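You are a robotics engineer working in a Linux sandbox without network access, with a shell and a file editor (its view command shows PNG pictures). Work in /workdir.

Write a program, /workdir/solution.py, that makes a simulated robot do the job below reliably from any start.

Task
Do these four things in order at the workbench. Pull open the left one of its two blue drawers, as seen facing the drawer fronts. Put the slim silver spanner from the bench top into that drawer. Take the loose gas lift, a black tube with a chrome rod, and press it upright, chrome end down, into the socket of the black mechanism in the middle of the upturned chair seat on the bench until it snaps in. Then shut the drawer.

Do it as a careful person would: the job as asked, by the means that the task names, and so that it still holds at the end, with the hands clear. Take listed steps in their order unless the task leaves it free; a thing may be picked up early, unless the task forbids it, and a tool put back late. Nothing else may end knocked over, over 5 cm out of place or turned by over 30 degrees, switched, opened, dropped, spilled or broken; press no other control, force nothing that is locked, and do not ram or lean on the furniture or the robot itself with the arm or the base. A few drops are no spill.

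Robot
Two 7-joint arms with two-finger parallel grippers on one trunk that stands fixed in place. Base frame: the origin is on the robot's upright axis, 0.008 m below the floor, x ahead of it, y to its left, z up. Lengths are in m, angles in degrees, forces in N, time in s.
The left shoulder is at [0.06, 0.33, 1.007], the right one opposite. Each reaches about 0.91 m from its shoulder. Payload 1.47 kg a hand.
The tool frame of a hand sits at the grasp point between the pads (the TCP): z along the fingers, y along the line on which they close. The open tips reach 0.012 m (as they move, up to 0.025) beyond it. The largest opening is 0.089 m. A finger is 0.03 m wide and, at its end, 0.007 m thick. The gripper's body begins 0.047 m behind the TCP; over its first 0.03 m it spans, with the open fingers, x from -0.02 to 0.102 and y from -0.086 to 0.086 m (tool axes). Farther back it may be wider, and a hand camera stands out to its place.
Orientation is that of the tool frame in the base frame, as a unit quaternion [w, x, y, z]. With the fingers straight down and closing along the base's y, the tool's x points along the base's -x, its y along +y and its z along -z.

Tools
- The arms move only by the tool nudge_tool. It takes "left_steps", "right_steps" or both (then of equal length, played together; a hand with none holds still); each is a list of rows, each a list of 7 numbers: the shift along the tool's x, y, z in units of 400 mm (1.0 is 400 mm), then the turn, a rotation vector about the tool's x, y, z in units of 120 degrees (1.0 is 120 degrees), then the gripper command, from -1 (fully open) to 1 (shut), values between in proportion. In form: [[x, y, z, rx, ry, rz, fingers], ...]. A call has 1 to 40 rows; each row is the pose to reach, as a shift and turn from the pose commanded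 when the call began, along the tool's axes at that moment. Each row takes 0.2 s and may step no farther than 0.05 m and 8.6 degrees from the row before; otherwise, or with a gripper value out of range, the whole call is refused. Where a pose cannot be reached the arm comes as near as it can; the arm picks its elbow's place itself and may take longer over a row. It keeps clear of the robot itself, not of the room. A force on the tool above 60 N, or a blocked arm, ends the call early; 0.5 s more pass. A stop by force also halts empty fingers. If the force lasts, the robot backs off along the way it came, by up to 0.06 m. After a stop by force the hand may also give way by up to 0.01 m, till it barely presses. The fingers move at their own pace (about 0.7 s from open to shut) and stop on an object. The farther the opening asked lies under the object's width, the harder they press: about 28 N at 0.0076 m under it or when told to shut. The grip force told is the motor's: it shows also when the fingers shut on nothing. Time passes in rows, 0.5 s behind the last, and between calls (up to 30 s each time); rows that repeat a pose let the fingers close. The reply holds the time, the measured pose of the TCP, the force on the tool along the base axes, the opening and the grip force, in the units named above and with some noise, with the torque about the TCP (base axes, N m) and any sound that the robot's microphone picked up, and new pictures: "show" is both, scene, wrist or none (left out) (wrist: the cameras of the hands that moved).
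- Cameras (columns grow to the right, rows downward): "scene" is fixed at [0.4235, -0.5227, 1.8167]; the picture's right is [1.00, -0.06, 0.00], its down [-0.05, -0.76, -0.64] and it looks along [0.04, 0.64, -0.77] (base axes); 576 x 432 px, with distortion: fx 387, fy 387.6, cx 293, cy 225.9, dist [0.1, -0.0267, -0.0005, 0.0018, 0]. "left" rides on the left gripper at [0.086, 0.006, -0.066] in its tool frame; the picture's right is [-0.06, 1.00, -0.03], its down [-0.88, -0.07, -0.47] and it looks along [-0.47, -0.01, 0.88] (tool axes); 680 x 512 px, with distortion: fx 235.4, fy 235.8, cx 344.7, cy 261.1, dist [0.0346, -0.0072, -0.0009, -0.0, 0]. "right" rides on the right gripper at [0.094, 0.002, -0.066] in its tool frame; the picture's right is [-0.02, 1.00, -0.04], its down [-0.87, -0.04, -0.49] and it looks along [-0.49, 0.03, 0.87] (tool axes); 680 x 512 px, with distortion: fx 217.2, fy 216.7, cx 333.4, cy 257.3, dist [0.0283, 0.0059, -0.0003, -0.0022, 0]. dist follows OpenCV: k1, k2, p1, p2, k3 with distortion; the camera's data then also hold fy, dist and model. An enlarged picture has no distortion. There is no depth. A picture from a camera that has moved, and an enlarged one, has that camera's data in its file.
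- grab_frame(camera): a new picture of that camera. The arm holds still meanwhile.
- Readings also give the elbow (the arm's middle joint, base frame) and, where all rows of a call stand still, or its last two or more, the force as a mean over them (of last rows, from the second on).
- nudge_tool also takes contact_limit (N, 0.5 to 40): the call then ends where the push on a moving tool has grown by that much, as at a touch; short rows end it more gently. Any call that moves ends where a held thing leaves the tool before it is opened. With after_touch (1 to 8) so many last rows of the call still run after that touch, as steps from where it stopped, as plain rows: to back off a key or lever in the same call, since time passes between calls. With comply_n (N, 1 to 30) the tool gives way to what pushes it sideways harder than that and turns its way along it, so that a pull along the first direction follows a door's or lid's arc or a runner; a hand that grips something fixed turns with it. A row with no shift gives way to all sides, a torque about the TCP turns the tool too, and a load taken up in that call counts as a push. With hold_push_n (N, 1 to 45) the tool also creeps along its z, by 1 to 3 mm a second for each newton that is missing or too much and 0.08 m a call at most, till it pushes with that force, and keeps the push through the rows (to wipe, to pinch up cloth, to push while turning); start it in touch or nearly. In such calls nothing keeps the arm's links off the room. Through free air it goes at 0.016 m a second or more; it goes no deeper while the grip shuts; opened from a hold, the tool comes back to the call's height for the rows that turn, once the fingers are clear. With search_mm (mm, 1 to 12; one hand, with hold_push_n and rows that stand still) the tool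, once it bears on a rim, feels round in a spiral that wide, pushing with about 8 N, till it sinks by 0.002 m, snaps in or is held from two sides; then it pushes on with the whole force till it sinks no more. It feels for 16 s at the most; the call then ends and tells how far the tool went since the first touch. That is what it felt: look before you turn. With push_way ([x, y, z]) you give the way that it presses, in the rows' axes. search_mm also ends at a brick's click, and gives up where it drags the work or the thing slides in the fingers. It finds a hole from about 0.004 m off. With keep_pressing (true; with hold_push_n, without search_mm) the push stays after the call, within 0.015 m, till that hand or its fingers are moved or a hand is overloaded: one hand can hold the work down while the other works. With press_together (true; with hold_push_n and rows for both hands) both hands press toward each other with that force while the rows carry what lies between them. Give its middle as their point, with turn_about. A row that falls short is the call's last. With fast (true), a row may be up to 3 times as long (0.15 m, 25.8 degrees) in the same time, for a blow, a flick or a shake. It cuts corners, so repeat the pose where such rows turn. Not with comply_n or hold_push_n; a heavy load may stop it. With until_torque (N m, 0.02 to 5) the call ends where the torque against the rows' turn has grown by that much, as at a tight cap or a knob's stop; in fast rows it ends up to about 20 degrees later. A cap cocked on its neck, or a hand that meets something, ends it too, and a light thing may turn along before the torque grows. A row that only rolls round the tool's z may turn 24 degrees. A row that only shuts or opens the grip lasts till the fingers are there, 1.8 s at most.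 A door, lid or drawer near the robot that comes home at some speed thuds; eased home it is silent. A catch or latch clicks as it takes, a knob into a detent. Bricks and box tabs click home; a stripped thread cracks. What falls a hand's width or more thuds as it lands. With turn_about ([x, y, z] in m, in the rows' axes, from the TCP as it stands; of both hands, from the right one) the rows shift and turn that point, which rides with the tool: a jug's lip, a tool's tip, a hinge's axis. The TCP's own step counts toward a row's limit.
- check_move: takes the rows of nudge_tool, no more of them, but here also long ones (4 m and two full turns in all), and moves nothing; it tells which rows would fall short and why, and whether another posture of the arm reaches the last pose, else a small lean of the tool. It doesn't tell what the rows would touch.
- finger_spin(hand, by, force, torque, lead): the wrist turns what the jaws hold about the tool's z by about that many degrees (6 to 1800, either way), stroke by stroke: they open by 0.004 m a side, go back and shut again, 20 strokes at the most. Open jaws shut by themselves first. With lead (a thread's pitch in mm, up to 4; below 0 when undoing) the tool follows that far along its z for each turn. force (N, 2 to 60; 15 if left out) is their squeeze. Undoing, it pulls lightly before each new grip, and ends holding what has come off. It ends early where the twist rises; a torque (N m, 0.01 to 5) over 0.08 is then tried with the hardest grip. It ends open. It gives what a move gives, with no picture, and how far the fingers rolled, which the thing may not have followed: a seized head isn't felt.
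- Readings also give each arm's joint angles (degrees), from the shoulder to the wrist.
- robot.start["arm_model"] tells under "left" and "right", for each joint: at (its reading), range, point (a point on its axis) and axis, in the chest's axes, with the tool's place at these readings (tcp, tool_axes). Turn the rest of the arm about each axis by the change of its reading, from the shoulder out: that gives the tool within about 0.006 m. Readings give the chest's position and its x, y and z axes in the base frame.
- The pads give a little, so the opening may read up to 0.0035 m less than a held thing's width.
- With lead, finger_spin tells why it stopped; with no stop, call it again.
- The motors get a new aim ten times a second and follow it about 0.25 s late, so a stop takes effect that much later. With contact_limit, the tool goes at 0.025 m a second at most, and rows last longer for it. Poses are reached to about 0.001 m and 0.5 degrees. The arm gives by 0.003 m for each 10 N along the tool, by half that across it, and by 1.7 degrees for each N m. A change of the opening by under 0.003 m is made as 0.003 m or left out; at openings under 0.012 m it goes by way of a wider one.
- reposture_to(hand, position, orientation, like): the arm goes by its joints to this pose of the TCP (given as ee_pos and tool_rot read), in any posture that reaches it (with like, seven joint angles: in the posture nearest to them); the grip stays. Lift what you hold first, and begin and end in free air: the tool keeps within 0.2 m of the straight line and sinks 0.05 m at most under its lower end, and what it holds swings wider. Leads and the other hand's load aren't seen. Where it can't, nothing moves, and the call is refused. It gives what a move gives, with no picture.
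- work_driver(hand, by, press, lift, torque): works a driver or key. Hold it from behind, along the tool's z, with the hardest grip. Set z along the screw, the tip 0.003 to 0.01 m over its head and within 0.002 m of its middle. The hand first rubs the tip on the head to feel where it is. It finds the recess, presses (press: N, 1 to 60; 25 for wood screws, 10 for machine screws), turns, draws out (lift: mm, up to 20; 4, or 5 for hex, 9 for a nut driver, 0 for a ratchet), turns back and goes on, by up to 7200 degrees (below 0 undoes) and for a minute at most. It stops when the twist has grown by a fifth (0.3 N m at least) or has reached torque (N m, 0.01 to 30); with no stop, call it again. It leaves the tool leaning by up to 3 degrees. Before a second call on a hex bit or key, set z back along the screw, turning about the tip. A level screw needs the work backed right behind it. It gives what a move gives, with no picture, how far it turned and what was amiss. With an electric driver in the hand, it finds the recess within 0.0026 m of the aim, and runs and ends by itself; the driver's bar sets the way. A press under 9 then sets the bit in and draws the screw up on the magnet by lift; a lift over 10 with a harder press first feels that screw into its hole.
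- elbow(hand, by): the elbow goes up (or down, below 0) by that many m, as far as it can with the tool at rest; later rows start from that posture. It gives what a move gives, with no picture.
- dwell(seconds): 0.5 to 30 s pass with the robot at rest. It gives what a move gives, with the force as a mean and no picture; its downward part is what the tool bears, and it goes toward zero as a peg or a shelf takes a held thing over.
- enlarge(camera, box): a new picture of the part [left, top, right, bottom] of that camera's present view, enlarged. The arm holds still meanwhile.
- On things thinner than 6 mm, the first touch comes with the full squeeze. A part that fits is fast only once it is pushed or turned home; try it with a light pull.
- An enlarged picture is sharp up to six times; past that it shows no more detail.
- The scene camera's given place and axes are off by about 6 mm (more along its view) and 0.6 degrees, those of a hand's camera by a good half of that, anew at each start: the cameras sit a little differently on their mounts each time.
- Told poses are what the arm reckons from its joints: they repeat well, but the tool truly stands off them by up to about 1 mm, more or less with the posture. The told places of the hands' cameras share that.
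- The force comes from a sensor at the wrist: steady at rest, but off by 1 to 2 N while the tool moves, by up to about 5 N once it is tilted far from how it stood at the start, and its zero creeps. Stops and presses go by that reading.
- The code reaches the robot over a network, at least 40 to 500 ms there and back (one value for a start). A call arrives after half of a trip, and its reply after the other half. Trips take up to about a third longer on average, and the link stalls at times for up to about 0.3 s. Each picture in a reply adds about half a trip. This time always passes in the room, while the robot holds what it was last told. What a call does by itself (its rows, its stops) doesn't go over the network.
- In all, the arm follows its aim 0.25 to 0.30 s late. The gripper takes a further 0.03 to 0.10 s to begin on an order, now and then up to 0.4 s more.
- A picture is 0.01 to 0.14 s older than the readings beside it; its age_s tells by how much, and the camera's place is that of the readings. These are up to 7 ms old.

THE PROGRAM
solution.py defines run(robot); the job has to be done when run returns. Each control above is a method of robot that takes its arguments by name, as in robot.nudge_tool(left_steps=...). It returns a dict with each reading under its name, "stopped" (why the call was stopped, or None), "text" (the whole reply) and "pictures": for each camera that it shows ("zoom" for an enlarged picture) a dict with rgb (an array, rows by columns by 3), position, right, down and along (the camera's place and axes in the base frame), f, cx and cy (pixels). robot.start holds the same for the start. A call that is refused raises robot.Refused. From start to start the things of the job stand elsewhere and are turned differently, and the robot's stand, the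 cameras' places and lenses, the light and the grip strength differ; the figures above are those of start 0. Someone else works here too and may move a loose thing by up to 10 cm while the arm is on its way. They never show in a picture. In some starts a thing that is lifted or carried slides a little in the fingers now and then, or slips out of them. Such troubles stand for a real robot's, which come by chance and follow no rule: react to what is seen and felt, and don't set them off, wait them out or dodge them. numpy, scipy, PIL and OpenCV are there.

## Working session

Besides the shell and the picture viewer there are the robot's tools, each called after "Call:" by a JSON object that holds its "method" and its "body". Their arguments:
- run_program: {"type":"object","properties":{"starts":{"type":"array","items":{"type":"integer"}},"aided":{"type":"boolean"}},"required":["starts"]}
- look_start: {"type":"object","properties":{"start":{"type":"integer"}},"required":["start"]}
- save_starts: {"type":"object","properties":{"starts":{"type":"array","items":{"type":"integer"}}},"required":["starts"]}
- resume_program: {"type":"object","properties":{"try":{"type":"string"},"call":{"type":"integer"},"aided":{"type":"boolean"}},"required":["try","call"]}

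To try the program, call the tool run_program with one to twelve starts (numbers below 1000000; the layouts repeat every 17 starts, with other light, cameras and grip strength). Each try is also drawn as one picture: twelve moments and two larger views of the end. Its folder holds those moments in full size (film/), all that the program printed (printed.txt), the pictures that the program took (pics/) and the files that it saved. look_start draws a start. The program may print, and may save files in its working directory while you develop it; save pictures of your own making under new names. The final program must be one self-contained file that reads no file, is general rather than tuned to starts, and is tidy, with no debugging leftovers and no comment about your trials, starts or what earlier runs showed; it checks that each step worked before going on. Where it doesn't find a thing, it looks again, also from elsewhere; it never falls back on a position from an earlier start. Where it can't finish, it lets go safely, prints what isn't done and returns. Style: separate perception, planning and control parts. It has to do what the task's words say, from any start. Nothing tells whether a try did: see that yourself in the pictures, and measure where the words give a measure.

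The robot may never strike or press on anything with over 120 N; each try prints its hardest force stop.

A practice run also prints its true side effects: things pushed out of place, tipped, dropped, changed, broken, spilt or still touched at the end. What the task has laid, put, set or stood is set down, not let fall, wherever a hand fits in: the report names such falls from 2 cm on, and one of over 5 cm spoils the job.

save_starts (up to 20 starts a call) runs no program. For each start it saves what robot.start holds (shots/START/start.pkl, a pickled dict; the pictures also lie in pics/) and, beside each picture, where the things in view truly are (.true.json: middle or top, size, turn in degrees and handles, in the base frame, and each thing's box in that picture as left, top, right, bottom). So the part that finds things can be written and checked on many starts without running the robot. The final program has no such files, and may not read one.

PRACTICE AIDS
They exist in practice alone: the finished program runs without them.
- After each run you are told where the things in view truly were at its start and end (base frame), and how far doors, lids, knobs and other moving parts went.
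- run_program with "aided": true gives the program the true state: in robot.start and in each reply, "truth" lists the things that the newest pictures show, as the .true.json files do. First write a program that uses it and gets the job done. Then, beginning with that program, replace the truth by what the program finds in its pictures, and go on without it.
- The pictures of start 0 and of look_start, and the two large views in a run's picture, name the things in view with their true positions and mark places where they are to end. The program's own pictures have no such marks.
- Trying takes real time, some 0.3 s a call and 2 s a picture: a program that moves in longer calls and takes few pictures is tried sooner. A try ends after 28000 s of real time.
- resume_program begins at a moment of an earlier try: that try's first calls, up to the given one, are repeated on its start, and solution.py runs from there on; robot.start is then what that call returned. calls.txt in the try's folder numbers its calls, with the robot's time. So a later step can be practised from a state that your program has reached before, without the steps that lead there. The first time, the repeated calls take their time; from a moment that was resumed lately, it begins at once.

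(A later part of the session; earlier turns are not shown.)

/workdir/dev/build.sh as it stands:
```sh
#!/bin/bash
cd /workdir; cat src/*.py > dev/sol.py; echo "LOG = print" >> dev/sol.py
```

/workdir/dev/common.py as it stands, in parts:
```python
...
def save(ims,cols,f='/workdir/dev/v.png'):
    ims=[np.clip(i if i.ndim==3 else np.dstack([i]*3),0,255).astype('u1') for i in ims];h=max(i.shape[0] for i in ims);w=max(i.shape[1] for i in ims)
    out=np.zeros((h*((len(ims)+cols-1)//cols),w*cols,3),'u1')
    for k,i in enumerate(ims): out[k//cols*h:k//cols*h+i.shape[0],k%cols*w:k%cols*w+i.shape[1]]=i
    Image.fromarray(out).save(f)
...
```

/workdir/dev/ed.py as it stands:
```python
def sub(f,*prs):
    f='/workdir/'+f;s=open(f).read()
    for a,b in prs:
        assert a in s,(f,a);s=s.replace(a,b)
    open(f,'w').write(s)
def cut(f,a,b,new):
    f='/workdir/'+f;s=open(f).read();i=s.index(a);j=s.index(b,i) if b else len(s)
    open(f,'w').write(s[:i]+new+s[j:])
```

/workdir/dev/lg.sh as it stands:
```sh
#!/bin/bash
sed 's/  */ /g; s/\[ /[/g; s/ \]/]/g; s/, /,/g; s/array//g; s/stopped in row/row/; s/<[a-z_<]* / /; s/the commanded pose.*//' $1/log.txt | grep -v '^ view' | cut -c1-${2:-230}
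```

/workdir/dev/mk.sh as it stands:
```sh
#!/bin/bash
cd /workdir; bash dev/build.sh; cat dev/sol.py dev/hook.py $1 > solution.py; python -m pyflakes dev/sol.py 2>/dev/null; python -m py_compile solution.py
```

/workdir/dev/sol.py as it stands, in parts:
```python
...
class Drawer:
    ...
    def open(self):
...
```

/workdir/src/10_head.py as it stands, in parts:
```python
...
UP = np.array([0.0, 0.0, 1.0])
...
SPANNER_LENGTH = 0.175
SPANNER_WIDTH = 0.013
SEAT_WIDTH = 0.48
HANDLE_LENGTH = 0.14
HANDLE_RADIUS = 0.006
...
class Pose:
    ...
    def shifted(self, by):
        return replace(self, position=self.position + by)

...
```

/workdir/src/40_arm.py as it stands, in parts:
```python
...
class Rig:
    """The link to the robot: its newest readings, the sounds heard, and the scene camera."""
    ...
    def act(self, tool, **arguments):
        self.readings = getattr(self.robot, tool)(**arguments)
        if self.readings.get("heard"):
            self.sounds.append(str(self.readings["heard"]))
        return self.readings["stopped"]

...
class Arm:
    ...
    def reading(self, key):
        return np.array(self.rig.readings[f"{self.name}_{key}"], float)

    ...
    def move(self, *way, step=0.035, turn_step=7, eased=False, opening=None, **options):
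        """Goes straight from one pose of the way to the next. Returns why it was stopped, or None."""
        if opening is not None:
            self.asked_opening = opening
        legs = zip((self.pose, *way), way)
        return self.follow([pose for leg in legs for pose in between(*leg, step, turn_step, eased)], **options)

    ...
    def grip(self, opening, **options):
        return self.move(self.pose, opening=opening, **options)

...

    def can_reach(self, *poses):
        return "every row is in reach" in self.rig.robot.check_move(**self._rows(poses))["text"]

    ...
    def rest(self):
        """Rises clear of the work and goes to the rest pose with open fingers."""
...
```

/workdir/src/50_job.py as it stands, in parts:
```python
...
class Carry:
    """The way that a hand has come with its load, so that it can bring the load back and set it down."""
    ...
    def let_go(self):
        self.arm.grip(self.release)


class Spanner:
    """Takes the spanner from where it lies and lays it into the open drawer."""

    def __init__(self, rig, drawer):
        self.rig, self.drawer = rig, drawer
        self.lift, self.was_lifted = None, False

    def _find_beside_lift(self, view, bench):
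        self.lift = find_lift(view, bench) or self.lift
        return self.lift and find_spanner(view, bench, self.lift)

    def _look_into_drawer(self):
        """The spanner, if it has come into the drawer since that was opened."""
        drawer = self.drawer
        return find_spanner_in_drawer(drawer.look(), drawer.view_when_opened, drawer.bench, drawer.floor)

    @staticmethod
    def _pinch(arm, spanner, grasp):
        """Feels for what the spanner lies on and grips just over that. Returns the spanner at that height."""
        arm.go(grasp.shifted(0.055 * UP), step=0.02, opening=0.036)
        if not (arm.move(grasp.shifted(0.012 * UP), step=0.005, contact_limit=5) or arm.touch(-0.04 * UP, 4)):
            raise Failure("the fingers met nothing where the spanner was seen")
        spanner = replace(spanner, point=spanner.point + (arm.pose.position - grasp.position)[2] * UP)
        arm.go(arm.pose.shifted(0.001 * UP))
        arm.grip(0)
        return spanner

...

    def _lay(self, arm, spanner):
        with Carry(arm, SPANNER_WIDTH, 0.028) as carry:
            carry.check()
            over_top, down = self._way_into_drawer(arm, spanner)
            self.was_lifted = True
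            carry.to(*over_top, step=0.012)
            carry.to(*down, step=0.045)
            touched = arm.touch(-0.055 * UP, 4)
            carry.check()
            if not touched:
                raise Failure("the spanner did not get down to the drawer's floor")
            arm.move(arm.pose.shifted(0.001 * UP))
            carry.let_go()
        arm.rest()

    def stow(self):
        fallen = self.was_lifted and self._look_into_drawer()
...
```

View /workdir/dev/v.png

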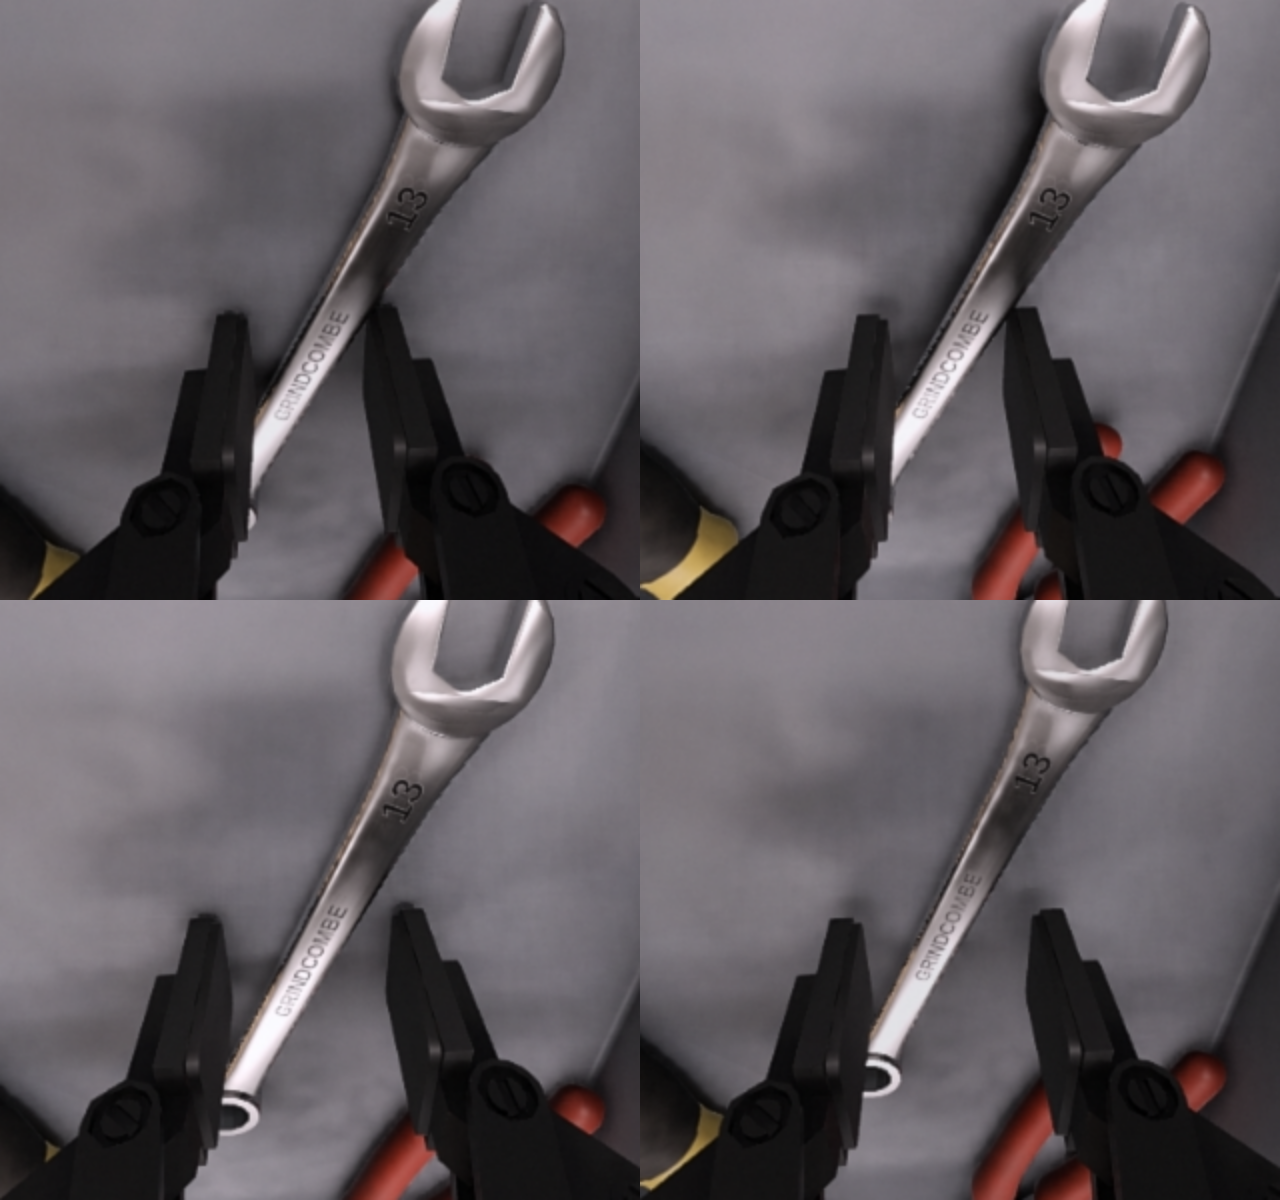

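```bash
cd /workdir/dev && python - <<'E'
from ed import *
sub('src/10_head.py',("SPANNER_WIDTH = 0.013\n","SPANNER_WIDTH = 0.013\nSPANNER_WEIGHT = 0.7\n"))
sub('src/40_arm.py',("    def can_reach(self",'''    def weigh(self):
        """The load that the wrist reads at rest."""
        self.rig.act("dwell", seconds=1)
        return -self.reading("force")[2]

    def can_reach(self'''))
sub('src/50_job.py',("        self.lift, self.was_lifted = None, False\n","        self.lift, self.was_lifted = None, False\n        self.tare = 0.0         # the load that the empty hand reads\n"),
("    @staticmethod\n    def _pinch(arm, spanner, grasp):","    def _pinch(self, arm, spanner, grasp):"),
("step=0.02, opening=0.036)\n","step=0.02, opening=self.OPENING)\n        self.tare = arm.weigh()\n"),
('''lays it into the open drawer."""

''','''lays it into the open drawer."""

    OPENING = 0.036

'''),
("Carry(arm, SPANNER_WIDTH, 0.028)","Carry(arm, SPANNER_WIDTH, self.OPENING)"),
("    def _lay(self, arm, spanner):",'''    def _come_free(self, arm):
        """Rises a little and weighs the hand: a spanner that has turned can wedge between the open pads."""
        down = arm.pose
        for wider in (0.01, 0.02, 0.03):
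            arm.move(down.shifted(0.012 * UP), step=0.006)
            if arm.weigh() < self.tare + SPANNER_WEIGHT / 2:
                return
            arm.move(down, step=0.006)
            arm.grip(self.OPENING + wider)

    def _lay(self, arm, spanner):'''),
("            carry.let_go()\n        arm.rest()\n","            carry.let_go()\n        self._come_free(arm)\n        arm.rest()\n"))
E
python final.py; cat > x_cling.py <<'E'

def run(robot):
    rig = Rig(robot); arm = rig.left
    arm.grip(0.028)
    Spanner(rig, None)._come_free(arm)
    arm.rest()
E
bash mk.sh dev/x_cling.py
```

```text
1469 lines blank runs 0
```

Call:
{"method": "resume_program", "body": {"try": "023_start105", "call": 32}}

```text
start 105: the program ran to its end; ended at 107 s after 10 calls; force stops 0; side effects: none; picture: runs/025_start105/film.png
truly, at the start (base frame, m): tool drawer middle [0.739, 0.132, 0.634], slid to 0.0 (shut 0.0, open 0.36); spanner middle [0.694, 0.024, 0.763], turned 35.0 degrees; tilt mechanism middle [0.871, 0.588, 0.994], turned -51.0 degrees
truly, at the end (base frame, m): tool drawer middle [0.561, -0.013, 0.634], slid to 0.2294 (shut 0.0, open 0.36); spanner middle [0.512, -0.054, 0.609], turned -77.0 degrees; inside of the tool drawer top [0.589, 0.009, 0.606], turned 39.0 degrees; tilt mechanism middle [0.871, 0.588, 0.994], turned -51.0 degrees; left-hand loop armrest middle [0.631, 0.496, 0.885], turned -51.0 degrees
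truly, parts that move: tool drawer slides from 0 (shut) to 360 (open) mm: 0 at the start, 0 to 229.4 on the way, 229.4 at the end; gas lift tube of the bench seat slides from -100 (shut) to 0 (open) mm: -0 at the start, -0 to -0 on the way, -0 at the end
```

```bash
cd /workdir && bash dev/lg.sh runs/025_start105 120; for s in 107 109 108; do echo == $s; bash dev/lg.sh runs/023_start$s 200 | grep -B5 -A9 TROUBLE | cut -c1-150; done; bash dev/mk.sh
cat > dev/ends.py <<'E'
import sys,glob
from PIL import Image,ImageDraw
fs=sorted(glob.glob('/workdir/runs/'+sys.argv[1]))
W,H=400,300;out=Image.new('RGB',(W*4,H*((len(fs)+3)//4)))
for k,r in enumerate(fs):
    a=Image.open(sorted(glob.glob(r+'/film/11_*.png'))[-1]).crop((70,0,603,400)).resize((W,H),Image.LANCZOS);ImageDraw.Draw(a).text((4,4),r.split('_')[-1],fill='red');out.paste(a,(k%4*W,k//4*H))
out.save('/workdir/dev/v.png')
E
python dev/ends.py '023_*'
```

```text
90.3 grip l nud [0.5153,-0.0418,0.6324] F [0.2,-0.2,-1.0] T [0.05,0.04,0.0] w 0.0284 0 q [28,56,12,94,-19,32,0] 
91.7 _come_free l nud [0.5153,-0.0415,0.6443] F [0.0,-0.2,-1.0] T [0.04,0.01,-0.01] w 0.0284 0 q [28,54,13,95,-18,33,0] 
93.5 weigh l dwe [0.5155,-0.0416,0.6444] F [0.0,-0.2,-0.9] T [0.05,0.02,-0.01] w 0.0284 0 q [28,54,12,95,-18,33,0] 
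95.0 _come_free l nud [0.5153,-0.0417,0.6323] F [-0.1,-0.3,-0.9] T [0.06,0.0,-0.01] w 0.0284 0 q [28,56,12,94,-19,32,0] 
96.2 grip l nud [0.5153,-0.0419,0.6327] F [-0.2,-0.3,0.1] T [0.06,-0.01,0.0] w 0.0464 0 q [28,56,12,94,-19,32,0] 
97.4 _come_free l nud [0.5156,-0.0418,0.6446] F [-0.2,0.0,0.0] T [0.01,-0.01,-0.01] w 0.0464 0 q [28,54,13,94,-18,34,0] 
99.2 weigh l dwe [0.5154,-0.0418,0.6444] F [-0.1,-0.2,-0.1] T [0.05,0.01,-0.01] w 0.0464 0 q [28,54,13,94,-18,34,0] 
102.6 rest l nud [0.5147,-0.0416,0.947] F [0.2,-0.4,-0.5] T [0.06,0.05,-0.01] w 0.0464 0 q [23,25,20,88,-9,68,-6] 
104.1 grip l nud [0.5148,-0.0417,0.9473] F [0.0,-0.2,0.0] T [0.04,0.01,0.0] w 0.0884 0 q [23,25,20,88,-9,68,-6] 
107.1 travel l rep [0.4338,0.3951,1.167] F [0.0,-0.2,-0.2] T [0.05,0.01,0.02] w 0.0884 0 q [-7,-33,-2,121,-1,72,1] 
== 107
130.7 grip l nud [0.6768,0.3348,0.7705] F [-2.2,0.5,0.7] T [-0.21,-0.25,0.01] w 0.0496 28 q [-3,42,3,90,-3,48,-37] 
132.3 go l nud [0.6771,0.3343,0.7999] F [-0.3,-0.7,-9.6] T [0.06,-0.1,0.01] w 0.0496 28 q [-3,39,3,90,-3,51,-37] 
 tube end -0.0005 0.96 0.27 0.57
 held Bar(point=([-0.017 ,0.0001,0.0012]),along=([1. ,0.0045,-0.0075]))
134.8 go l nud [0.6766,0.3349,0.9532] F [-0.2,-0.3,-0.3] T [0.05,-0.04,0.0] w 0.0 23 q [-3,20,3,98,-1,50,-31] row 8 (left hand): the held thing left t
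TROUBLE it is not in the fingers
136.3 grip l nud [0.6764,0.3348,0.9537] F [-0.1,-0.2,0.0] T [0.03,-0.02,0.0] w 0.0888 0 q [-3,20,3,98,-1,50,-31] {'heard': 'thud'}
138.9 travel l rep [0.4351,0.3956,1.1667] F [-0.3,0.0,-0.1] T [0.0,-0.04,-0.01] w 0.0888 0 q [-8,-32,-1,120,-1,73,1] 
140.4 travel l rep [0.5738,0.2673,1.0438] F [-0.2,-0.1,-0.1] T [0.01,-0.04,0.0] w 0.0888 0 q [0,-10,7,124,2,41,-1] 
 shape 0.68 0.99 Bar(point=([0.6964,0.3506,0.7682]),along=([0.7908,-0.6121,0.]))
146.6 travel l rep [0.7134,0.3373,1.0237] F [-0.2,-0.1,-0.4] T [0.02,-0.03,0.0] w 0.0888 0 q [-3,42,6,47,-4,91,-37] 
148.8 go l nud [0.7129,0.338,0.8597] F [-0.3,-0.4,0.0] T [0.06,-0.05,-0.01] w 0.0888 0 q [-4,42,5,74,-4,64,-36] 
 shape 0.68 0.97 Bar(point=([0.6809,0.3592,0.7682]),along=([0.78 ,-0.6258,0.]))
153.6 go l nud [0.7094,0.3369,0.8203] F [-0.6,-0.2,-0.2] T [0.04,-0.09,0.0] w 0.0888 0 q [-4,44,5,78,-4,58,-37] 
156.4 go l nud [0.7089,0.3368,0.7699] F [0.0,-0.2,0.0] T [0.04,-0.02,0.0] w 0.0888 0 q [-4,48,5,79,-5,53,-37] 
== 109
138.4 grip l nud [0.6668,0.2099,0.7671] F [1.8,-0.8,0.3] T [0.11,0.07,-0.04] w 0.0497 26 q [5,43,7,90,-7,48,-34] 
140.2 go l nud [0.6666,0.2094,0.7961] F [0.1,-0.2,-9.3] T [-0.02,-0.03,0.01] w 0.0497 26 q [5,40,8,90,-7,51,-34] 
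 tube end -0.0025 0.97 0.42 0.64
 held Bar(point=([-0.0193,-0.0001,0.0008]),along=([0.9999,-0.0022,-0.0132]))
143.0 go l nud [0.6668,0.2099,0.9596] F [0.2,0.0,0.3] T [0.02,0.04,0.0] w 0.0 21 q [4,19,8,97,-4,50,-28] row 8 (left hand): the held thing left the to
TROUBLE it is not in the fingers
144.5 grip l nud [0.6669,0.2095,0.9593] F [0.3,-0.2,0.1] T [0.03,0.04,0.01] w 0.0883 0 q [4,19,8,98,-4,50,-28] 
147.5 travel l rep [0.435,0.3951,1.1666] F [0.3,-0.3,0.1] T [0.05,0.04,0.02] w 0.0883 0 q [-7,-33,-2,120,-2,72,1] 
149.9 travel l rep [0.5509,0.167,1.0417] F [0.1,-0.2,0.3] T [0.03,0.02,0.02] w 0.0883 0 q [11,-10,7,124,2,41,-2] 
 shape 0.68 0.87 Bar(point=([0.7346,0.2424,0.7661]),along=([0.6714,-0.7411,0.]))
156.7 travel l rep [0.7081,0.2504,1.0217] F [0.1,-0.3,0.1] T [0.05,0.01,0.0] w 0.0883 0 q [5,42,4,48,-3,90,-40] 
159.0 go l nud [0.7296,0.2473,0.8576] F [0.1,-0.5,0.1] T [0.08,0.03,0.01] w 0.0883 0 q [4,48,4,65,-4,67,-39] 
 shape 0.68 0.82 Bar(point=([0.7134,0.267 ,0.7661]),along=([0.6418,-0.7669,0.]))
163.7 go l nud [0.7273,0.2498,0.8179] F [0.0,-0.5,-0.1] T [0.08,0.0,0.0] w 0.0883 0 q [4,50,5,68,-4,62,-42] 
166.7 go l nud [0.7283,0.2499,0.7682] F [0.2,-0.2,0.2] T [0.04,0.04,0.0] w 0.0883 0 q [4,54,5,69,-4,57,-41] 
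== 108
61.4 go l nud [0.6772,0.0739,0.8253] F [0.1,-0.2,0.0] T [0.03,0.02,-0.01] w 0.0346 0 q [25,48,-4,70,3,62,45] 
63.8 _pinch l nud [0.6765,0.0744,0.7808] F [0.0,0.4,-0.3] T [-0.07,0.0,-0.01] w 0.0346 0 q [26,52,-6,71,5,57,45] 
65.6 touch l nud [0.6767,0.0741,0.7753] F [0.2,0.5,0.5] T [-0.05,0.0,-0.01] w 0.0346 0 q [26,52,-6,71,5,57,45] row 6 (left hand): the force on the too
66.4 go l nud [0.6768,0.0742,0.7763] F [-0.1,0.3,-0.2] T [-0.04,-0.01,-0.01] w 0.0346 0 q [26,52,-6,72,5,57,45] 
67.6 grip l nud [0.6768,0.0742,0.7763] F [0.0,0.3,-0.2] T [-0.04,0.01,-0.01] w 0.0 20 q [26,52,-6,72,5,57,45] 
TROUBLE it is not in the fingers
69.8 rest l nud [0.6766,0.0736,0.9471] F [0.0,0.4,0.6] T [-0.06,0.0,0.0] w 0.0 21 q [26,44,-6,57,4,79,46] 
71.2 grip l nud [0.6766,0.0735,0.947] F [0.1,0.4,0.3] T [-0.05,0.0,-0.01] w 0.0889 0 q [26,44,-6,57,4,79,46] 
74.3 travel l rep [0.4343,0.396,1.1674] F [0.0,0.4,0.4] T [-0.05,0.02,-0.02] w 0.0889 0 q [-8,-33,-2,120,-1,72,1] 
76.6 travel l rep [0.5543,0.2073,1.044] F [0.0,0.4,0.0] T [-0.05,-0.01,-0.03] w 0.0889 0 q [11,-12,2,126,1,41,-1] 
 shape 0.68 0.97 Bar(point=([0.6663,0.2569,0.7687]),along=([0.6246,-0.7809,0.]))
 shape 0.62 0.93 Bar(point=([0.6585,0.0938,0.7475]),along=([0.9014,0.433 ,0.]))
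85.0 travel l rep [0.6588,0.0941,1.0239] F [0.3,0.2,-0.2] T [-0.05,0.04,-0.01] w 0.0889 0 q [22,38,-2,54,1,88,47] 
87.3 go l nud [0.6578,0.0943,0.8396] F [0.3,0.4,-0.2] T [-0.06,0.04,-0.01] w 0.0889 0 q [23,41,-2,80,1,59,46] 
 shape 0.62 0.9 Bar(point=([0.6554,0.0933,0.7475]),along=([0.9088,0.4172,0.]))
```

View /workdir/dev/v.png

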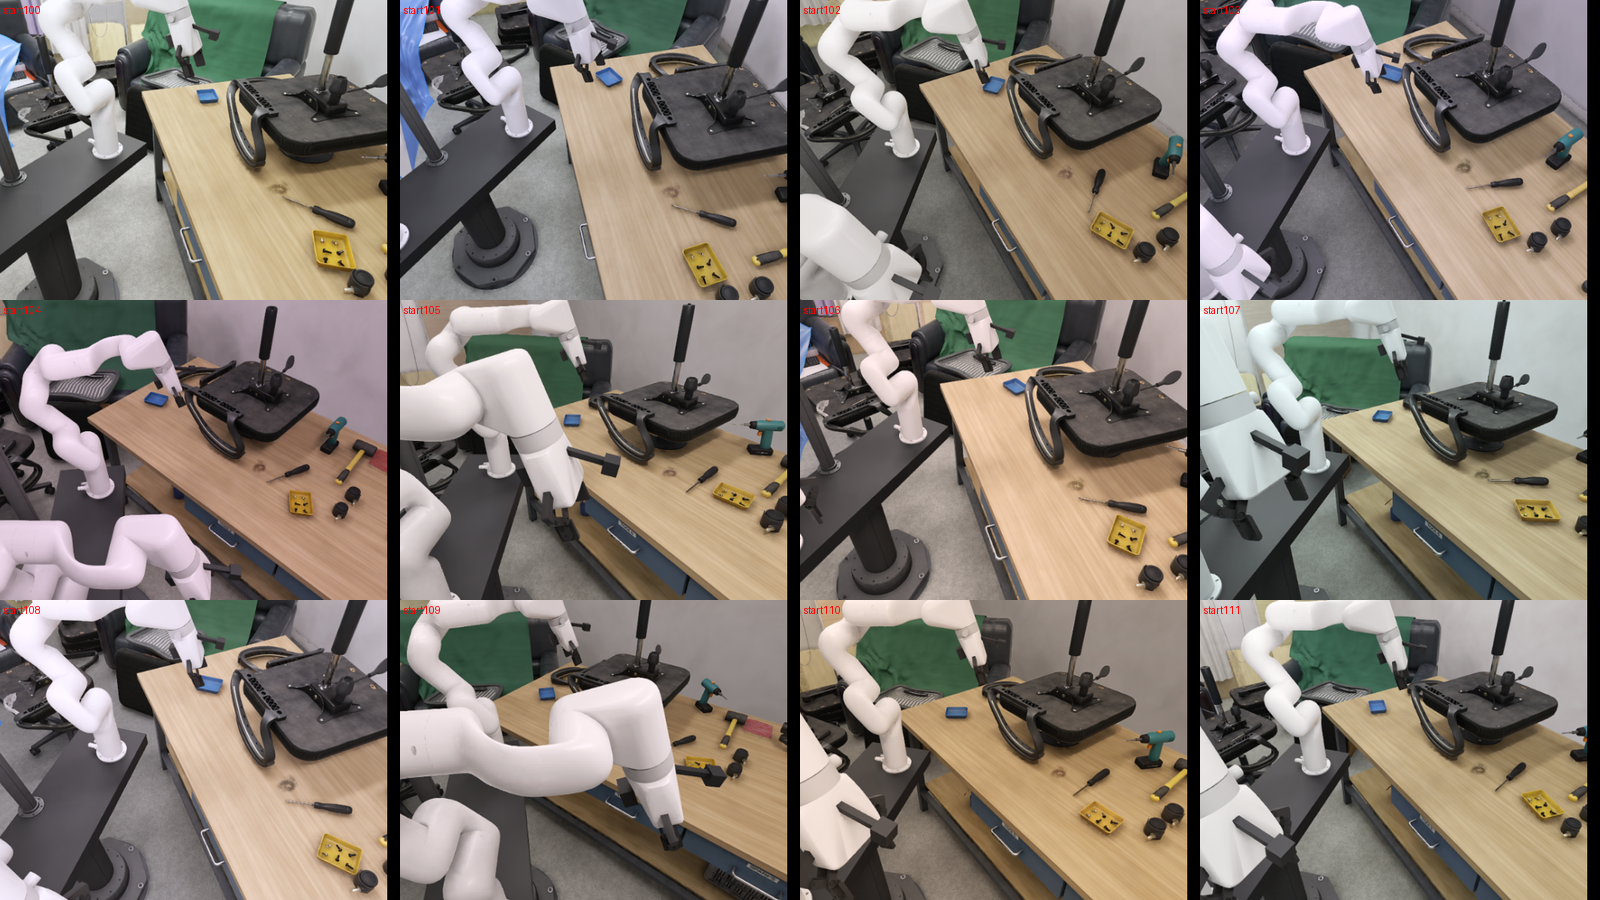

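Call:
{"method": "run_program", "body": {"starts": [112,113,114,115,116,117,118,119,120,121,122,123]}}

```text
start 112: the program ran to its end; ended at 215 s after 96 calls; force stops 0; side effects: none; picture: runs/026_start112/film.png
truly, at the start (base frame, m): tool drawer middle [0.653, 0.327, 0.635], slid to 0.0 (shut 0.0, open 0.36); spanner middle [0.627, 0.211, 0.764], turned 64.0 degrees; tilt mechanism middle [0.684, 0.801, 0.995], turned -38.0 degrees
truly, at the end (base frame, m): tool drawer middle [0.653, 0.327, 0.635], slid to 0.0 (shut 0.0, open 0.36); spanner middle [0.693, 0.209, 0.61], turned 142.0 degrees; tilt mechanism middle [0.683, 0.801, 0.995], turned -38.0 degrees; left-hand loop armrest middle [0.469, 0.659, 0.886], turned -38.0 degrees
truly, parts that move: tool drawer slides from 0 (shut) to 360 (open) mm: 0 at the start, 0 to 242.1 on the way, 0 at the end; gas lift tube of the bench seat slides from -100 (shut) to 0 (open) mm: -0 at the start, -0 to -0 on the way, -0 at the end; third swivel hood of the base turns from 0 (shut) to 360 (open) degrees: -0 at the start, -0 to -0 on the way, -0 at the end; tension knob of the bench seat turns from 0 (shut) to 1440 (open) degrees: 360 at the start, 360 to 360 on the way, 360 at the end; turntable turns from 0 (shut) to 360 (open) degrees: -0 at the start, -0 to -0 on the way, 0 at the end; height lever of the bench seat turns from 0 (shut) to 7 (open) degrees: -0 at the start, -0 to -0 on the way, -0 at the end; driver bit turns from 0 (shut) to 360 (open) degrees: -0 at the start, -0 to -0 on the way, -0 at the end; direction switch slides from 0 (shut) to 14 (open) mm: 0 at the start, 0 to 0 on the way, 0 at the end
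All four steps are done.

start 113: the program ran to its end; ended at 196 s after 82 calls; force stops 0; side effects: spanner was dropped, not set down; spanner was let fall 16 cm into its place; picture: runs/026_start113/film.png
truly, at the start (base frame, m): tool drawer middle [0.648, 0.284, 0.625], slid to 0.0 (shut 0.0, open 0.36); spanner middle [0.607, 0.181, 0.755], turned 47.0 degrees; tilt mechanism middle [0.769, 0.743, 0.985], turned -49.0 degrees; left-hand loop armrest middle [0.532, 0.646, 0.876], turned -49.0 degrees
truly, at the end (base frame, m): tool drawer middle [0.484, 0.144, 0.625], slid to 0.2159 (shut 0.0, open 0.36); spanner middle [0.439, 0.103, 0.601], turned -47.0 degrees; inside of the tool drawer top [0.511, 0.167, 0.597], turned 41.0 degrees; tilt mechanism middle [0.769, 0.743, 0.985], turned -49.0 degrees; left-hand loop armrest middle [0.532, 0.646, 0.876], turned -49.0 degrees; gas lift middle [0.544, 0.41, 0.775], turned 42.0 degrees
truly, parts that move: tool drawer slides from 0 (shut) to 360 (open) mm: 0 at the start, 0 to 215.9 on the way, 215.9 at the end; gas lift tube of the bench seat slides from -100 (shut) to 0 (open) mm: -0 at the start, -0 to -0 on the way, -0 at the end; third swivel hood of the base turns from 0 (shut) to 360 (open) degrees: 0 at the start, 0 to 0 on the way, 0 at the end; third twin wheel of the base turns from 0 (shut) to 360 (open) degrees: -0 at the start, -0 to -0 on the way, -0 at the end
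!! 74.1 go<to<_lay stopped in row 6 (left hand): the held thing left the tool; the commanded pose is now the  {}
Trouble in putting the spanner into it: it is not in the fingers.
!! 118.5 go<to<_lay stopped in row 20 (left hand): the held thing left the tool; the commanded pose is now the {}
Trouble in putting the spanner into it: it is not in the fingers.
!! 162.4 go<to<_lay stopped in row 5 (left hand): the held thing left the tool; the commanded pose is now the  {'heard': 'thud'}
Trouble in putting the spanner into it: it is not in the fingers.
Trouble in putting the spanner into it: it is not in the fingers.
Not done: putting the spanner into it, pressing the gas lift into the seat, shutting the drawer.

start 114: the program ran to its end; ended at 287 s after 118 calls; force stops 0; side effects: none; picture: runs/026_start114/film.png
truly, at the start (base frame, m): tool drawer middle [0.755, 0.095, 0.624], slid to 0.0 (shut 0.0, open 0.36); spanner middle [0.717, -0.019, 0.753], turned 46.0 degrees; tilt mechanism middle [0.889, 0.55, 0.984], turned -51.0 degrees
truly, at the end (base frame, m): tool drawer middle [0.755, 0.095, 0.624], slid to 0.0 (shut 0.0, open 0.36); spanner middle [0.777, -0.01, 0.599], turned 140.0 degrees; tilt mechanism middle [0.888, 0.55, 0.984], turned -51.0 degrees; left-hand loop armrest middle [0.648, 0.46, 0.875], turned -51.0 degrees
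truly, parts that move: tool drawer slides from 0 (shut) to 360 (open) mm: 0 at the start, 0 to 237.7 on the way, 0 at the end; gas lift tube of the bench seat slides from -100 (shut) to 0 (open) mm: -0 at the start, -0 to -0 on the way, -0 at the end; tension knob of the bench seat turns from 0 (shut) to 1440 (open) degrees: 360 at the start, 360 to 360 on the way, 360 at the end; height lever of the bench seat turns from 0 (shut) to 7 (open) degrees: -0 at the start, -0 to -0 on the way, -0 at the end; turntable turns from 0 (shut) to 360 (open) degrees: -0 at the start, -0 to -0 on the way, -0 at the end; third swivel hood of the base turns from 0 (shut) to 360 (open) degrees: -0 at the start, -0 to -0 on the way, -0 at the end; driver bit turns from 0 (shut) to 360 (open) degrees: -0 at the start, -0 to -0 on the way, -0 at the end
!! 78.6 go<to<_lay stopped in row 8 (right hand): the held thing left the tool; the commanded pose is now the {}
Trouble in putting the spanner into it: it is not in the fingers.
!! 224.9 press<_press_home<fit stopped in row 10 (left hand): the arm was blocked; the commanded pose is now the measured {'heard': 'snap'}
All four steps are done.

start 115: the program ran to its end; ended at 279 s after 112 calls; force stops 0; side effects: none; picture: runs/026_start115/film.png
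truly, at the start (base frame, m): tool drawer middle [0.708, 0.258, 0.627], slid to 0.0 (shut 0.0, open 0.36); spanner middle [0.692, 0.14, 0.756], turned 58.0 degrees; tilt mechanism middle [0.783, 0.727, 0.987], turned -44.0 degrees
truly, at the end (base frame, m): tool drawer middle [0.708, 0.258, 0.627], slid to 0.0 (shut 0.0, open 0.36); spanner middle [0.723, 0.168, 0.602], turned -54.0 degrees; tilt mechanism middle [0.783, 0.726, 0.987], turned -44.0 degrees; left-hand loop armrest middle [0.556, 0.607, 0.878], turned -44.0 degrees
truly, parts that move: tool drawer slides from 0 (shut) to 360 (open) mm: 0 at the start, 0 to 237.3 on the way, 0 at the end; gas lift tube of the bench seat slides from -100 (shut) to 0 (open) mm: -0 at the start, -0 to -0 on the way, -0 at the end; third swivel hood of the base turns from 0 (shut) to 360 (open) degrees: -0 at the start, -0 to -0 on the way, -0 at the end; third twin wheel of the base turns from 0 (shut) to 360 (open) degrees: -0 at the start, -0 to -0 on the way, -0 at the end; tension knob of the bench seat turns from 0 (shut) to 1440 (open) degrees: 360 at the start, 360 to 360 on the way, 360 at the end; turntable turns from 0 (shut) to 360 (open) degrees: -0 at the start, -0.1 to -0 on the way, -0.1 at the end; height lever of the bench seat turns from 0 (shut) to 7 (open) degrees: -0 at the start, -0 to -0 on the way, -0 at the end; driver bit turns from 0 (shut) to 360 (open) degrees: -0 at the start, -0 to -0 on the way, -0 at the end
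!! 82.5 go<to<_lay stopped in row 10 (left hand): the held thing left the tool; the commanded pose is now the {}
Trouble in putting the spanner into it: it is not in the fingers.
!! 266.7 touch<shut stopped in row 35 (left hand): the force on the tool changed by as much as was asked; the  {'heard': 'thud'}
All four steps are done.

start 116: the program ran to its end; ended at 248 s after 99 calls; force stops 0; side effects: none; picture: runs/026_start116/film.png
truly, at the start (base frame, m): tool drawer middle [0.767, 0.161, 0.618], slid to 0.0 (shut 0.0, open 0.36); spanner middle [0.733, 0.051, 0.747], turned 58.0 degrees; tilt mechanism middle [0.85, 0.629, 0.978], turned -45.0 degrees
truly, at the end (base frame, m): tool drawer middle [0.767, 0.161, 0.618], slid to 0.0 (shut 0.0, open 0.36); spanner middle [0.7, 0.173, 0.593], turned -44.0 degrees; tilt mechanism middle [0.85, 0.629, 0.978], turned -45.0 degrees; left-hand loop armrest middle [0.621, 0.512, 0.869], turned -45.0 degrees
truly, parts that move: tool drawer slides from 0 (shut) to 360 (open) mm: 0 at the start, 0 to 247.6 on the way, 0 at the end; gas lift tube of the bench seat slides from -100 (shut) to 0 (open) mm: -0 at the start, -0 to -0 on the way, -0 at the end; tension knob of the bench seat turns from 0 (shut) to 1440 (open) degrees: 360 at the start, 360 to 360 on the way, 360 at the end; height lever of the bench seat turns from 0 (shut) to 7 (open) degrees: -0 at the start, -0 to -0 on the way, -0 at the end; driver bit turns from 0 (shut) to 360 (open) degrees: -0 at the start, -0 to -0 on the way, -0 at the end
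!! 188.2 press<_press_home<fit stopped in row 10 (left hand): the arm was blocked; the commanded pose is now the measured {'heard': 'snap'}
All four steps are done.

start 117: the program ran to its end; ended at 264 s after 111 calls; force stops 0; side effects: none; picture: runs/026_start117/film.png
truly, at the start (base frame, m): tool drawer middle [0.694, 0.319, 0.622], slid to 0.0 (shut 0.0, open 0.36); spanner middle [0.67, 0.209, 0.751], turned 44.0 degrees; tilt mechanism middle [0.754, 0.789, 0.982], turned -42.0 degrees
truly, at the end (base frame, m): tool drawer middle [0.694, 0.319, 0.622], slid to 0.0 (shut 0.0, open 0.36); spanner middle [0.634, 0.283, 0.597], turned -52.0 degrees; tilt mechanism middle [0.754, 0.79, 0.982], turned -42.0 degrees; left-hand loop armrest middle [0.531, 0.662, 0.873], turned -42.0 degrees
truly, parts that move: tool drawer slides from 0 (shut) to 360 (open) mm: 0 at the start, 0 to 219.2 on the way, 0 at the end; gas lift tube of the bench seat slides from -100 (shut) to 0 (open) mm: -0 at the start, -0 to -0 on the way, -0 at the end; third swivel hood of the base turns from 0 (shut) to 360 (open) degrees: -0 at the start, -0 to -0 on the way, -0 at the end; tension knob of the bench seat turns from 0 (shut) to 1440 (open) degrees: 360 at the start, 360 to 360 on the way, 360 at the end; turntable turns from 0 (shut) to 360 (open) degrees: -0 at the start, -0 to -0 on the way, 0 at the end; height lever of the bench seat turns from 0 (shut) to 7 (open) degrees: -0 at the start, -0 to -0 on the way, -0 at the end; driver bit turns from 0 (shut) to 360 (open) degrees: -0 at the start, -0 to -0 on the way, -0 at the end; direction switch slides from 0 (shut) to 14 (open) mm: 0 at the start, 0 to 0 on the way, 0 at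 the end
!! 146.1 go<to<_bring stopped in row 8 (left hand): the held thing left the tool; the commanded pose is now the  {'heard': 'thud, thud'}
Trouble in pressing the gas lift into the seat: it is not in the fingers.
All four steps are done.

start 118: the program ran to its end; ended at 279 s after 117 calls; force stops 0; side effects: none; picture: runs/026_start118/film.png
truly, at the start (base frame, m): tool drawer middle [0.737, 0.229, 0.618], slid to 0.0 (shut 0.0, open 0.36); spanner middle [0.714, 0.104, 0.748], turned 48.0 degrees; tilt mechanism middle [0.805, 0.699, 0.978], turned -43.0 degrees
truly, at the end (base frame, m): tool drawer middle [0.737, 0.229, 0.618], slid to 0.0 (shut 0.0, open 0.36); spanner middle [0.758, 0.133, 0.594], turned 138.0 degrees; tilt mechanism middle [0.805, 0.699, 0.978], turned -43.0 degrees; left-hand loop armrest middle [0.579, 0.576, 0.869], turned -43.0 degrees
truly, parts that move: tool drawer slides from 0 (shut) to 360 (open) mm: 0 at the start, 0 to 242.6 on the way, 0 at the end; gas lift tube of the bench seat slides from -100 (shut) to 0 (open) mm: -0 at the start, -0 to -0 on the way, -0 at the end; third swivel hood of the base turns from 0 (shut) to 360 (open) degrees: -0 at the start, -0 to -0 on the way, -0 at the end; tension knob of the bench seat turns from 0 (shut) to 1440 (open) degrees: 360 at the start, 360 to 360 on the way, 360 at the end; turntable turns from 0 (shut) to 360 (open) degrees: -0 at the start, -0.4 to -0 on the way, -0.4 at the end; height lever of the bench seat turns from 0 (shut) to 7 (open) degrees: -0 at the start, -0 to -0 on the way, -0 at the end; driver bit turns from 0 (shut) to 360 (open) degrees: -0 at the start, -0 to -0 on the way, -0 at the end
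!! 75.0 go<to<_lay stopped in row 10 (left hand): the held thing left the tool; the commanded pose is now the {}
Trouble in putting the spanner into it: it is not in the fingers.
All four steps are done.

start 119: the program ran to its end; ended at 235 s after 97 calls; force stops 0; side effects: none; picture: runs/026_start119/film.png
truly, at the start (base frame, m): tool drawer middle [0.726, 0.134, 0.632], slid to 0.0 (shut 0.0, open 0.36); spanner middle [0.68, 0.037, 0.762], turned 25.0 degrees; tilt mechanism middle [0.864, 0.588, 0.992], turned -52.0 degrees
truly, at the end (base frame, m): tool drawer middle [0.726, 0.134, 0.632], slid to 0.0 (shut 0.0, open 0.36); spanner middle [0.77, 0.014, 0.61], turned 149.0 degrees; tilt mechanism middle [0.864, 0.588, 0.992], turned -52.0 degrees; left-hand loop armrest middle [0.623, 0.5, 0.883], turned -52.0 degrees
truly, parts that move: tool drawer slides from 0 (shut) to 360 (open) mm: 0 at the start, 0 to 234.7 on the way, 0 at the end; gas lift tube of the bench seat slides from -100 (shut) to 0 (open) mm: -0 at the start, -0 to -0 on the way, -0 at the end; third swivel hood of the base turns from 0 (shut) to 360 (open) degrees: -0 at the start, -0 to -0 on the way, -0 at the end; third twin wheel of the base turns from 0 (shut) to 360 (open) degrees: 0 at the start, 0 to 0 on the way, 0 at the end; tension knob of the bench seat turns from 0 (shut) to 1440 (open) degrees: 360 at the start, 360 to 360 on the way, 360 at the end; turntable turns from 0 (shut) to 360 (open) degrees: -0 at the start, -0.1 to -0 on the way, -0.1 at the end; height lever of the bench seat turns from 0 (shut) to 7 (open) degrees: -0 at the start, -0 to -0 on the way, -0 at the end
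!! 172.7 press<_press_home<fit stopped in row 10 (left hand): the arm was blocked; the commanded pose is now the measured {'heard': 'snap'}
All four steps are done.

start 120: the program ran to its end; ended at 228 s after 96 calls; force stops 0; side effects: none; picture: runs/026_start120/film.png
truly, at the start (base frame, m): tool drawer middle [0.742, 0.269, 0.634], slid to 0.0 (shut 0.0, open 0.36); spanner middle [0.712, 0.157, 0.763], turned 64.0 degrees; tilt mechanism middle [0.792, 0.741, 0.994], turned -41.0 degrees
truly, at the end (base frame, m): tool drawer middle [0.742, 0.269, 0.634], slid to 0.0 (shut 0.0, open 0.36); spanner middle [0.785, 0.17, 0.609], turned 130.0 degrees; tilt mechanism middle [0.792, 0.741, 0.994], turned -41.0 degrees; left-hand loop armrest middle [0.572, 0.609, 0.885], turned -41.0 degrees
truly, parts that move: tool drawer slides from 0 (shut) to 360 (open) mm: 0 at the start, 0 to 239.9 on the way, 0 at the end; gas lift tube of the bench seat slides from -100 (shut) to 0 (open) mm: -0 at the start, -0 to -0 on the way, -0 at the end; tension knob of the bench seat turns from 0 (shut) to 1440 (open) degrees: 360 at the start, 360 to 360 on the way, 360 at the end; turntable turns from 0 (shut) to 360 (open) degrees: -0 at the start, -0 to -0 on the way, -0 at the end; height lever of the bench seat turns from 0 (shut) to 7 (open) degrees: -0 at the start, -0 to -0 on the way, -0 at the end
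!! 217.1 touch<shut stopped in row 32 (left hand): the force on the tool changed by as much as was asked; the  {'heard': 'thud'}
All four steps are done.

start 121: the program ran to its end; ended at 379 s after 146 calls; force stops 0; side effects: spanner was dropped, not set down; spanner was let fall 16 cm into its place; picture: runs/026_start121/film.png
truly, at the start (base frame, m): tool drawer middle [0.733, 0.205, 0.624], slid to 0.0 (shut 0.0, open 0.36); spanner middle [0.695, 0.084, 0.753], turned 43.0 degrees; tilt mechanism middle [0.857, 0.663, 0.984], turned -50.0 degrees
truly, at the end (base frame, m): tool drawer middle [0.733, 0.205, 0.624], slid to 0.0 (shut 0.0, open 0.36); spanner middle [0.719, 0.14, 0.599], turned -51.0 degrees; tilt mechanism middle [0.857, 0.663, 0.984], turned -50.0 degrees; left-hand loop armrest middle [0.619, 0.568, 0.875], turned -50.0 degrees
truly, parts that move: tool drawer slides from 0 (shut) to 360 (open) mm: 0 at the start, 0 to 240.4 on the way, 0 at the end; gas lift tube of the bench seat slides from -100 (shut) to 0 (open) mm: -0 at the start, -0 to -0 on the way, -0 at the end; third swivel hood of the base turns from 0 (shut) to 360 (open) degrees: -0 at the start, -0 to -0 on the way, -0 at the end; tension knob of the bench seat turns from 0 (shut) to 1440 (open) degrees: 360 at the start, 360 to 360 on the way, 360 at the end; turntable turns from 0 (shut) to 360 (open) degrees: -0 at the start, -0.1 to -0 on the way, -0.1 at the end; height lever of the bench seat turns from 0 (shut) to 7 (open) degrees: -0 at the start, -0 to -0 on the way, -0 at the end
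!! 84.2 go<to<_lay stopped in row 6 (left hand): the held thing left the tool; the commanded pose is now the  {'heard': 'thud'}
Trouble in putting the spanner into it: it is not in the fingers.
!! 130.5 touch<_lay<stow stopped in row 15 (left hand): the held thing left the tool; the commanded pose is now the {}
Trouble in putting the spanner into it: it is not in the fingers.
!! 248.8 go<to<_bring stopped in row 6 (left hand): the held thing left the tool; the commanded pose is now the  {'heard': 'thud'}
Trouble in pressing the gas lift into the seat: it is not in the fingers.
All four steps are done.

start 122: the program ran to its end; ended at 229 s after 97 calls; force stops 0; side effects: none; picture: runs/026_start122/film.png
truly, at the start (base frame, m): tool drawer middle [0.739, 0.132, 0.634], slid to 0.0 (shut 0.0, open 0.36); spanner middle [0.694, 0.024, 0.763], turned 35.0 degrees; tilt mechanism middle [0.871, 0.588, 0.994], turned -51.0 degrees
truly, at the end (base frame, m): tool drawer middle [0.739, 0.132, 0.634], slid to 0.0 (shut 0.0, open 0.36); spanner middle [0.687, 0.108, 0.609], turned 130.0 degrees; tilt mechanism middle [0.871, 0.588, 0.994], turned -51.0 degrees; left-hand loop armrest middle [0.631, 0.496, 0.885], turned -51.0 degrees
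truly, parts that move: tool drawer slides from 0 (shut) to 360 (open) mm: 0 at the start, 0 to 229.3 on the way, 0 at the end; gas lift tube of the bench seat slides from -100 (shut) to 0 (open) mm: -0 at the start, -0 to -0 on the way, -0 at the end; third swivel hood of the base turns from 0 (shut) to 360 (open) degrees: 0 at the start, 0 to 0 on the way, 0 at the end; tension knob of the bench seat turns from 0 (shut) to 1440 (open) degrees: 360 at the start, 360 to 360 on the way, 360 at the end; turntable turns from 0 (shut) to 360 (open) degrees: -0 at the start, -0 to -0 on the way, -0 at the end; height lever of the bench seat turns from 0 (shut) to 7 (open) degrees: -0 at the start, -0 to -0 on the way, -0 at the end; driver bit turns from 0 (shut) to 360 (open) degrees: -0 at the start, -0 to -0 on the way, -0 at the end
All four steps are done.

start 123: the program ran to its end; ended at 313 s after 134 calls; force stops 0; side effects: none; picture: runs/026_start123/film.png
truly, at the start (base frame, m): tool drawer middle [0.753, 0.218, 0.622], slid to 0.0 (shut 0.0, open 0.36); spanner middle [0.731, 0.108, 0.751], turned 36.0 degrees; tilt mechanism middle [0.823, 0.688, 0.982], turned -43.0 degrees
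truly, at the end (base frame, m): tool drawer middle [0.753, 0.218, 0.622], slid to 0.0 (shut 0.0, open 0.36); spanner middle [0.686, 0.194, 0.597], turned 118.0 degrees; tilt mechanism middle [0.823, 0.688, 0.982], turned -43.0 degrees; left-hand loop armrest middle [0.598, 0.564, 0.873], turned -43.0 degrees
truly, parts that move: tool drawer slides from 0 (shut) to 360 (open) mm: 0 at the start, 0 to 225.1 on the way, 0 at the end; gas lift tube of the bench seat slides from -100 (shut) to 0 (open) mm: -0 at the start, -0 to -0 on the way, -0 at the end; third swivel hood of the base turns from 0 (shut) to 360 (open) degrees: 0 at the start, 0 to 0 on the way, 0 at the end; third twin wheel of the base turns from 0 (shut) to 360 (open) degrees: 0 at the start, 0 to 0 on the way, 0 at the end; tension knob of the bench seat turns from 0 (shut) to 1440 (open) degrees: 360 at the start, 360 to 360 on the way, 360 at the end; turntable turns from 0 (shut) to 360 (open) degrees: -0 at the start, -0 to 0.1 on the way, 0.1 at the end; height lever of the bench seat turns from 0 (shut) to 7 (open) degrees: -0 at the start, -0 to -0 on the way, -0 at the end; driver bit turns from 0 (shut) to 360 (open) degrees: -0 at the start, -0 to -0 on the way, -0 at the end
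!! 71.8 go<to<_lay stopped in row 6 (left hand): the held thing left the tool; the commanded pose is now the  {}
Trouble in putting the spanner into it: it is not in the fingers.
!! 111.3 go<to<_lay stopped in row 9 (left hand): the held thing left the tool; the commanded pose is now the  {}
Trouble in putting the spanner into it: it is not in the fingers.
!! 297.4 touch<shut  {'heard': 'thud'}
All four steps are done.
```

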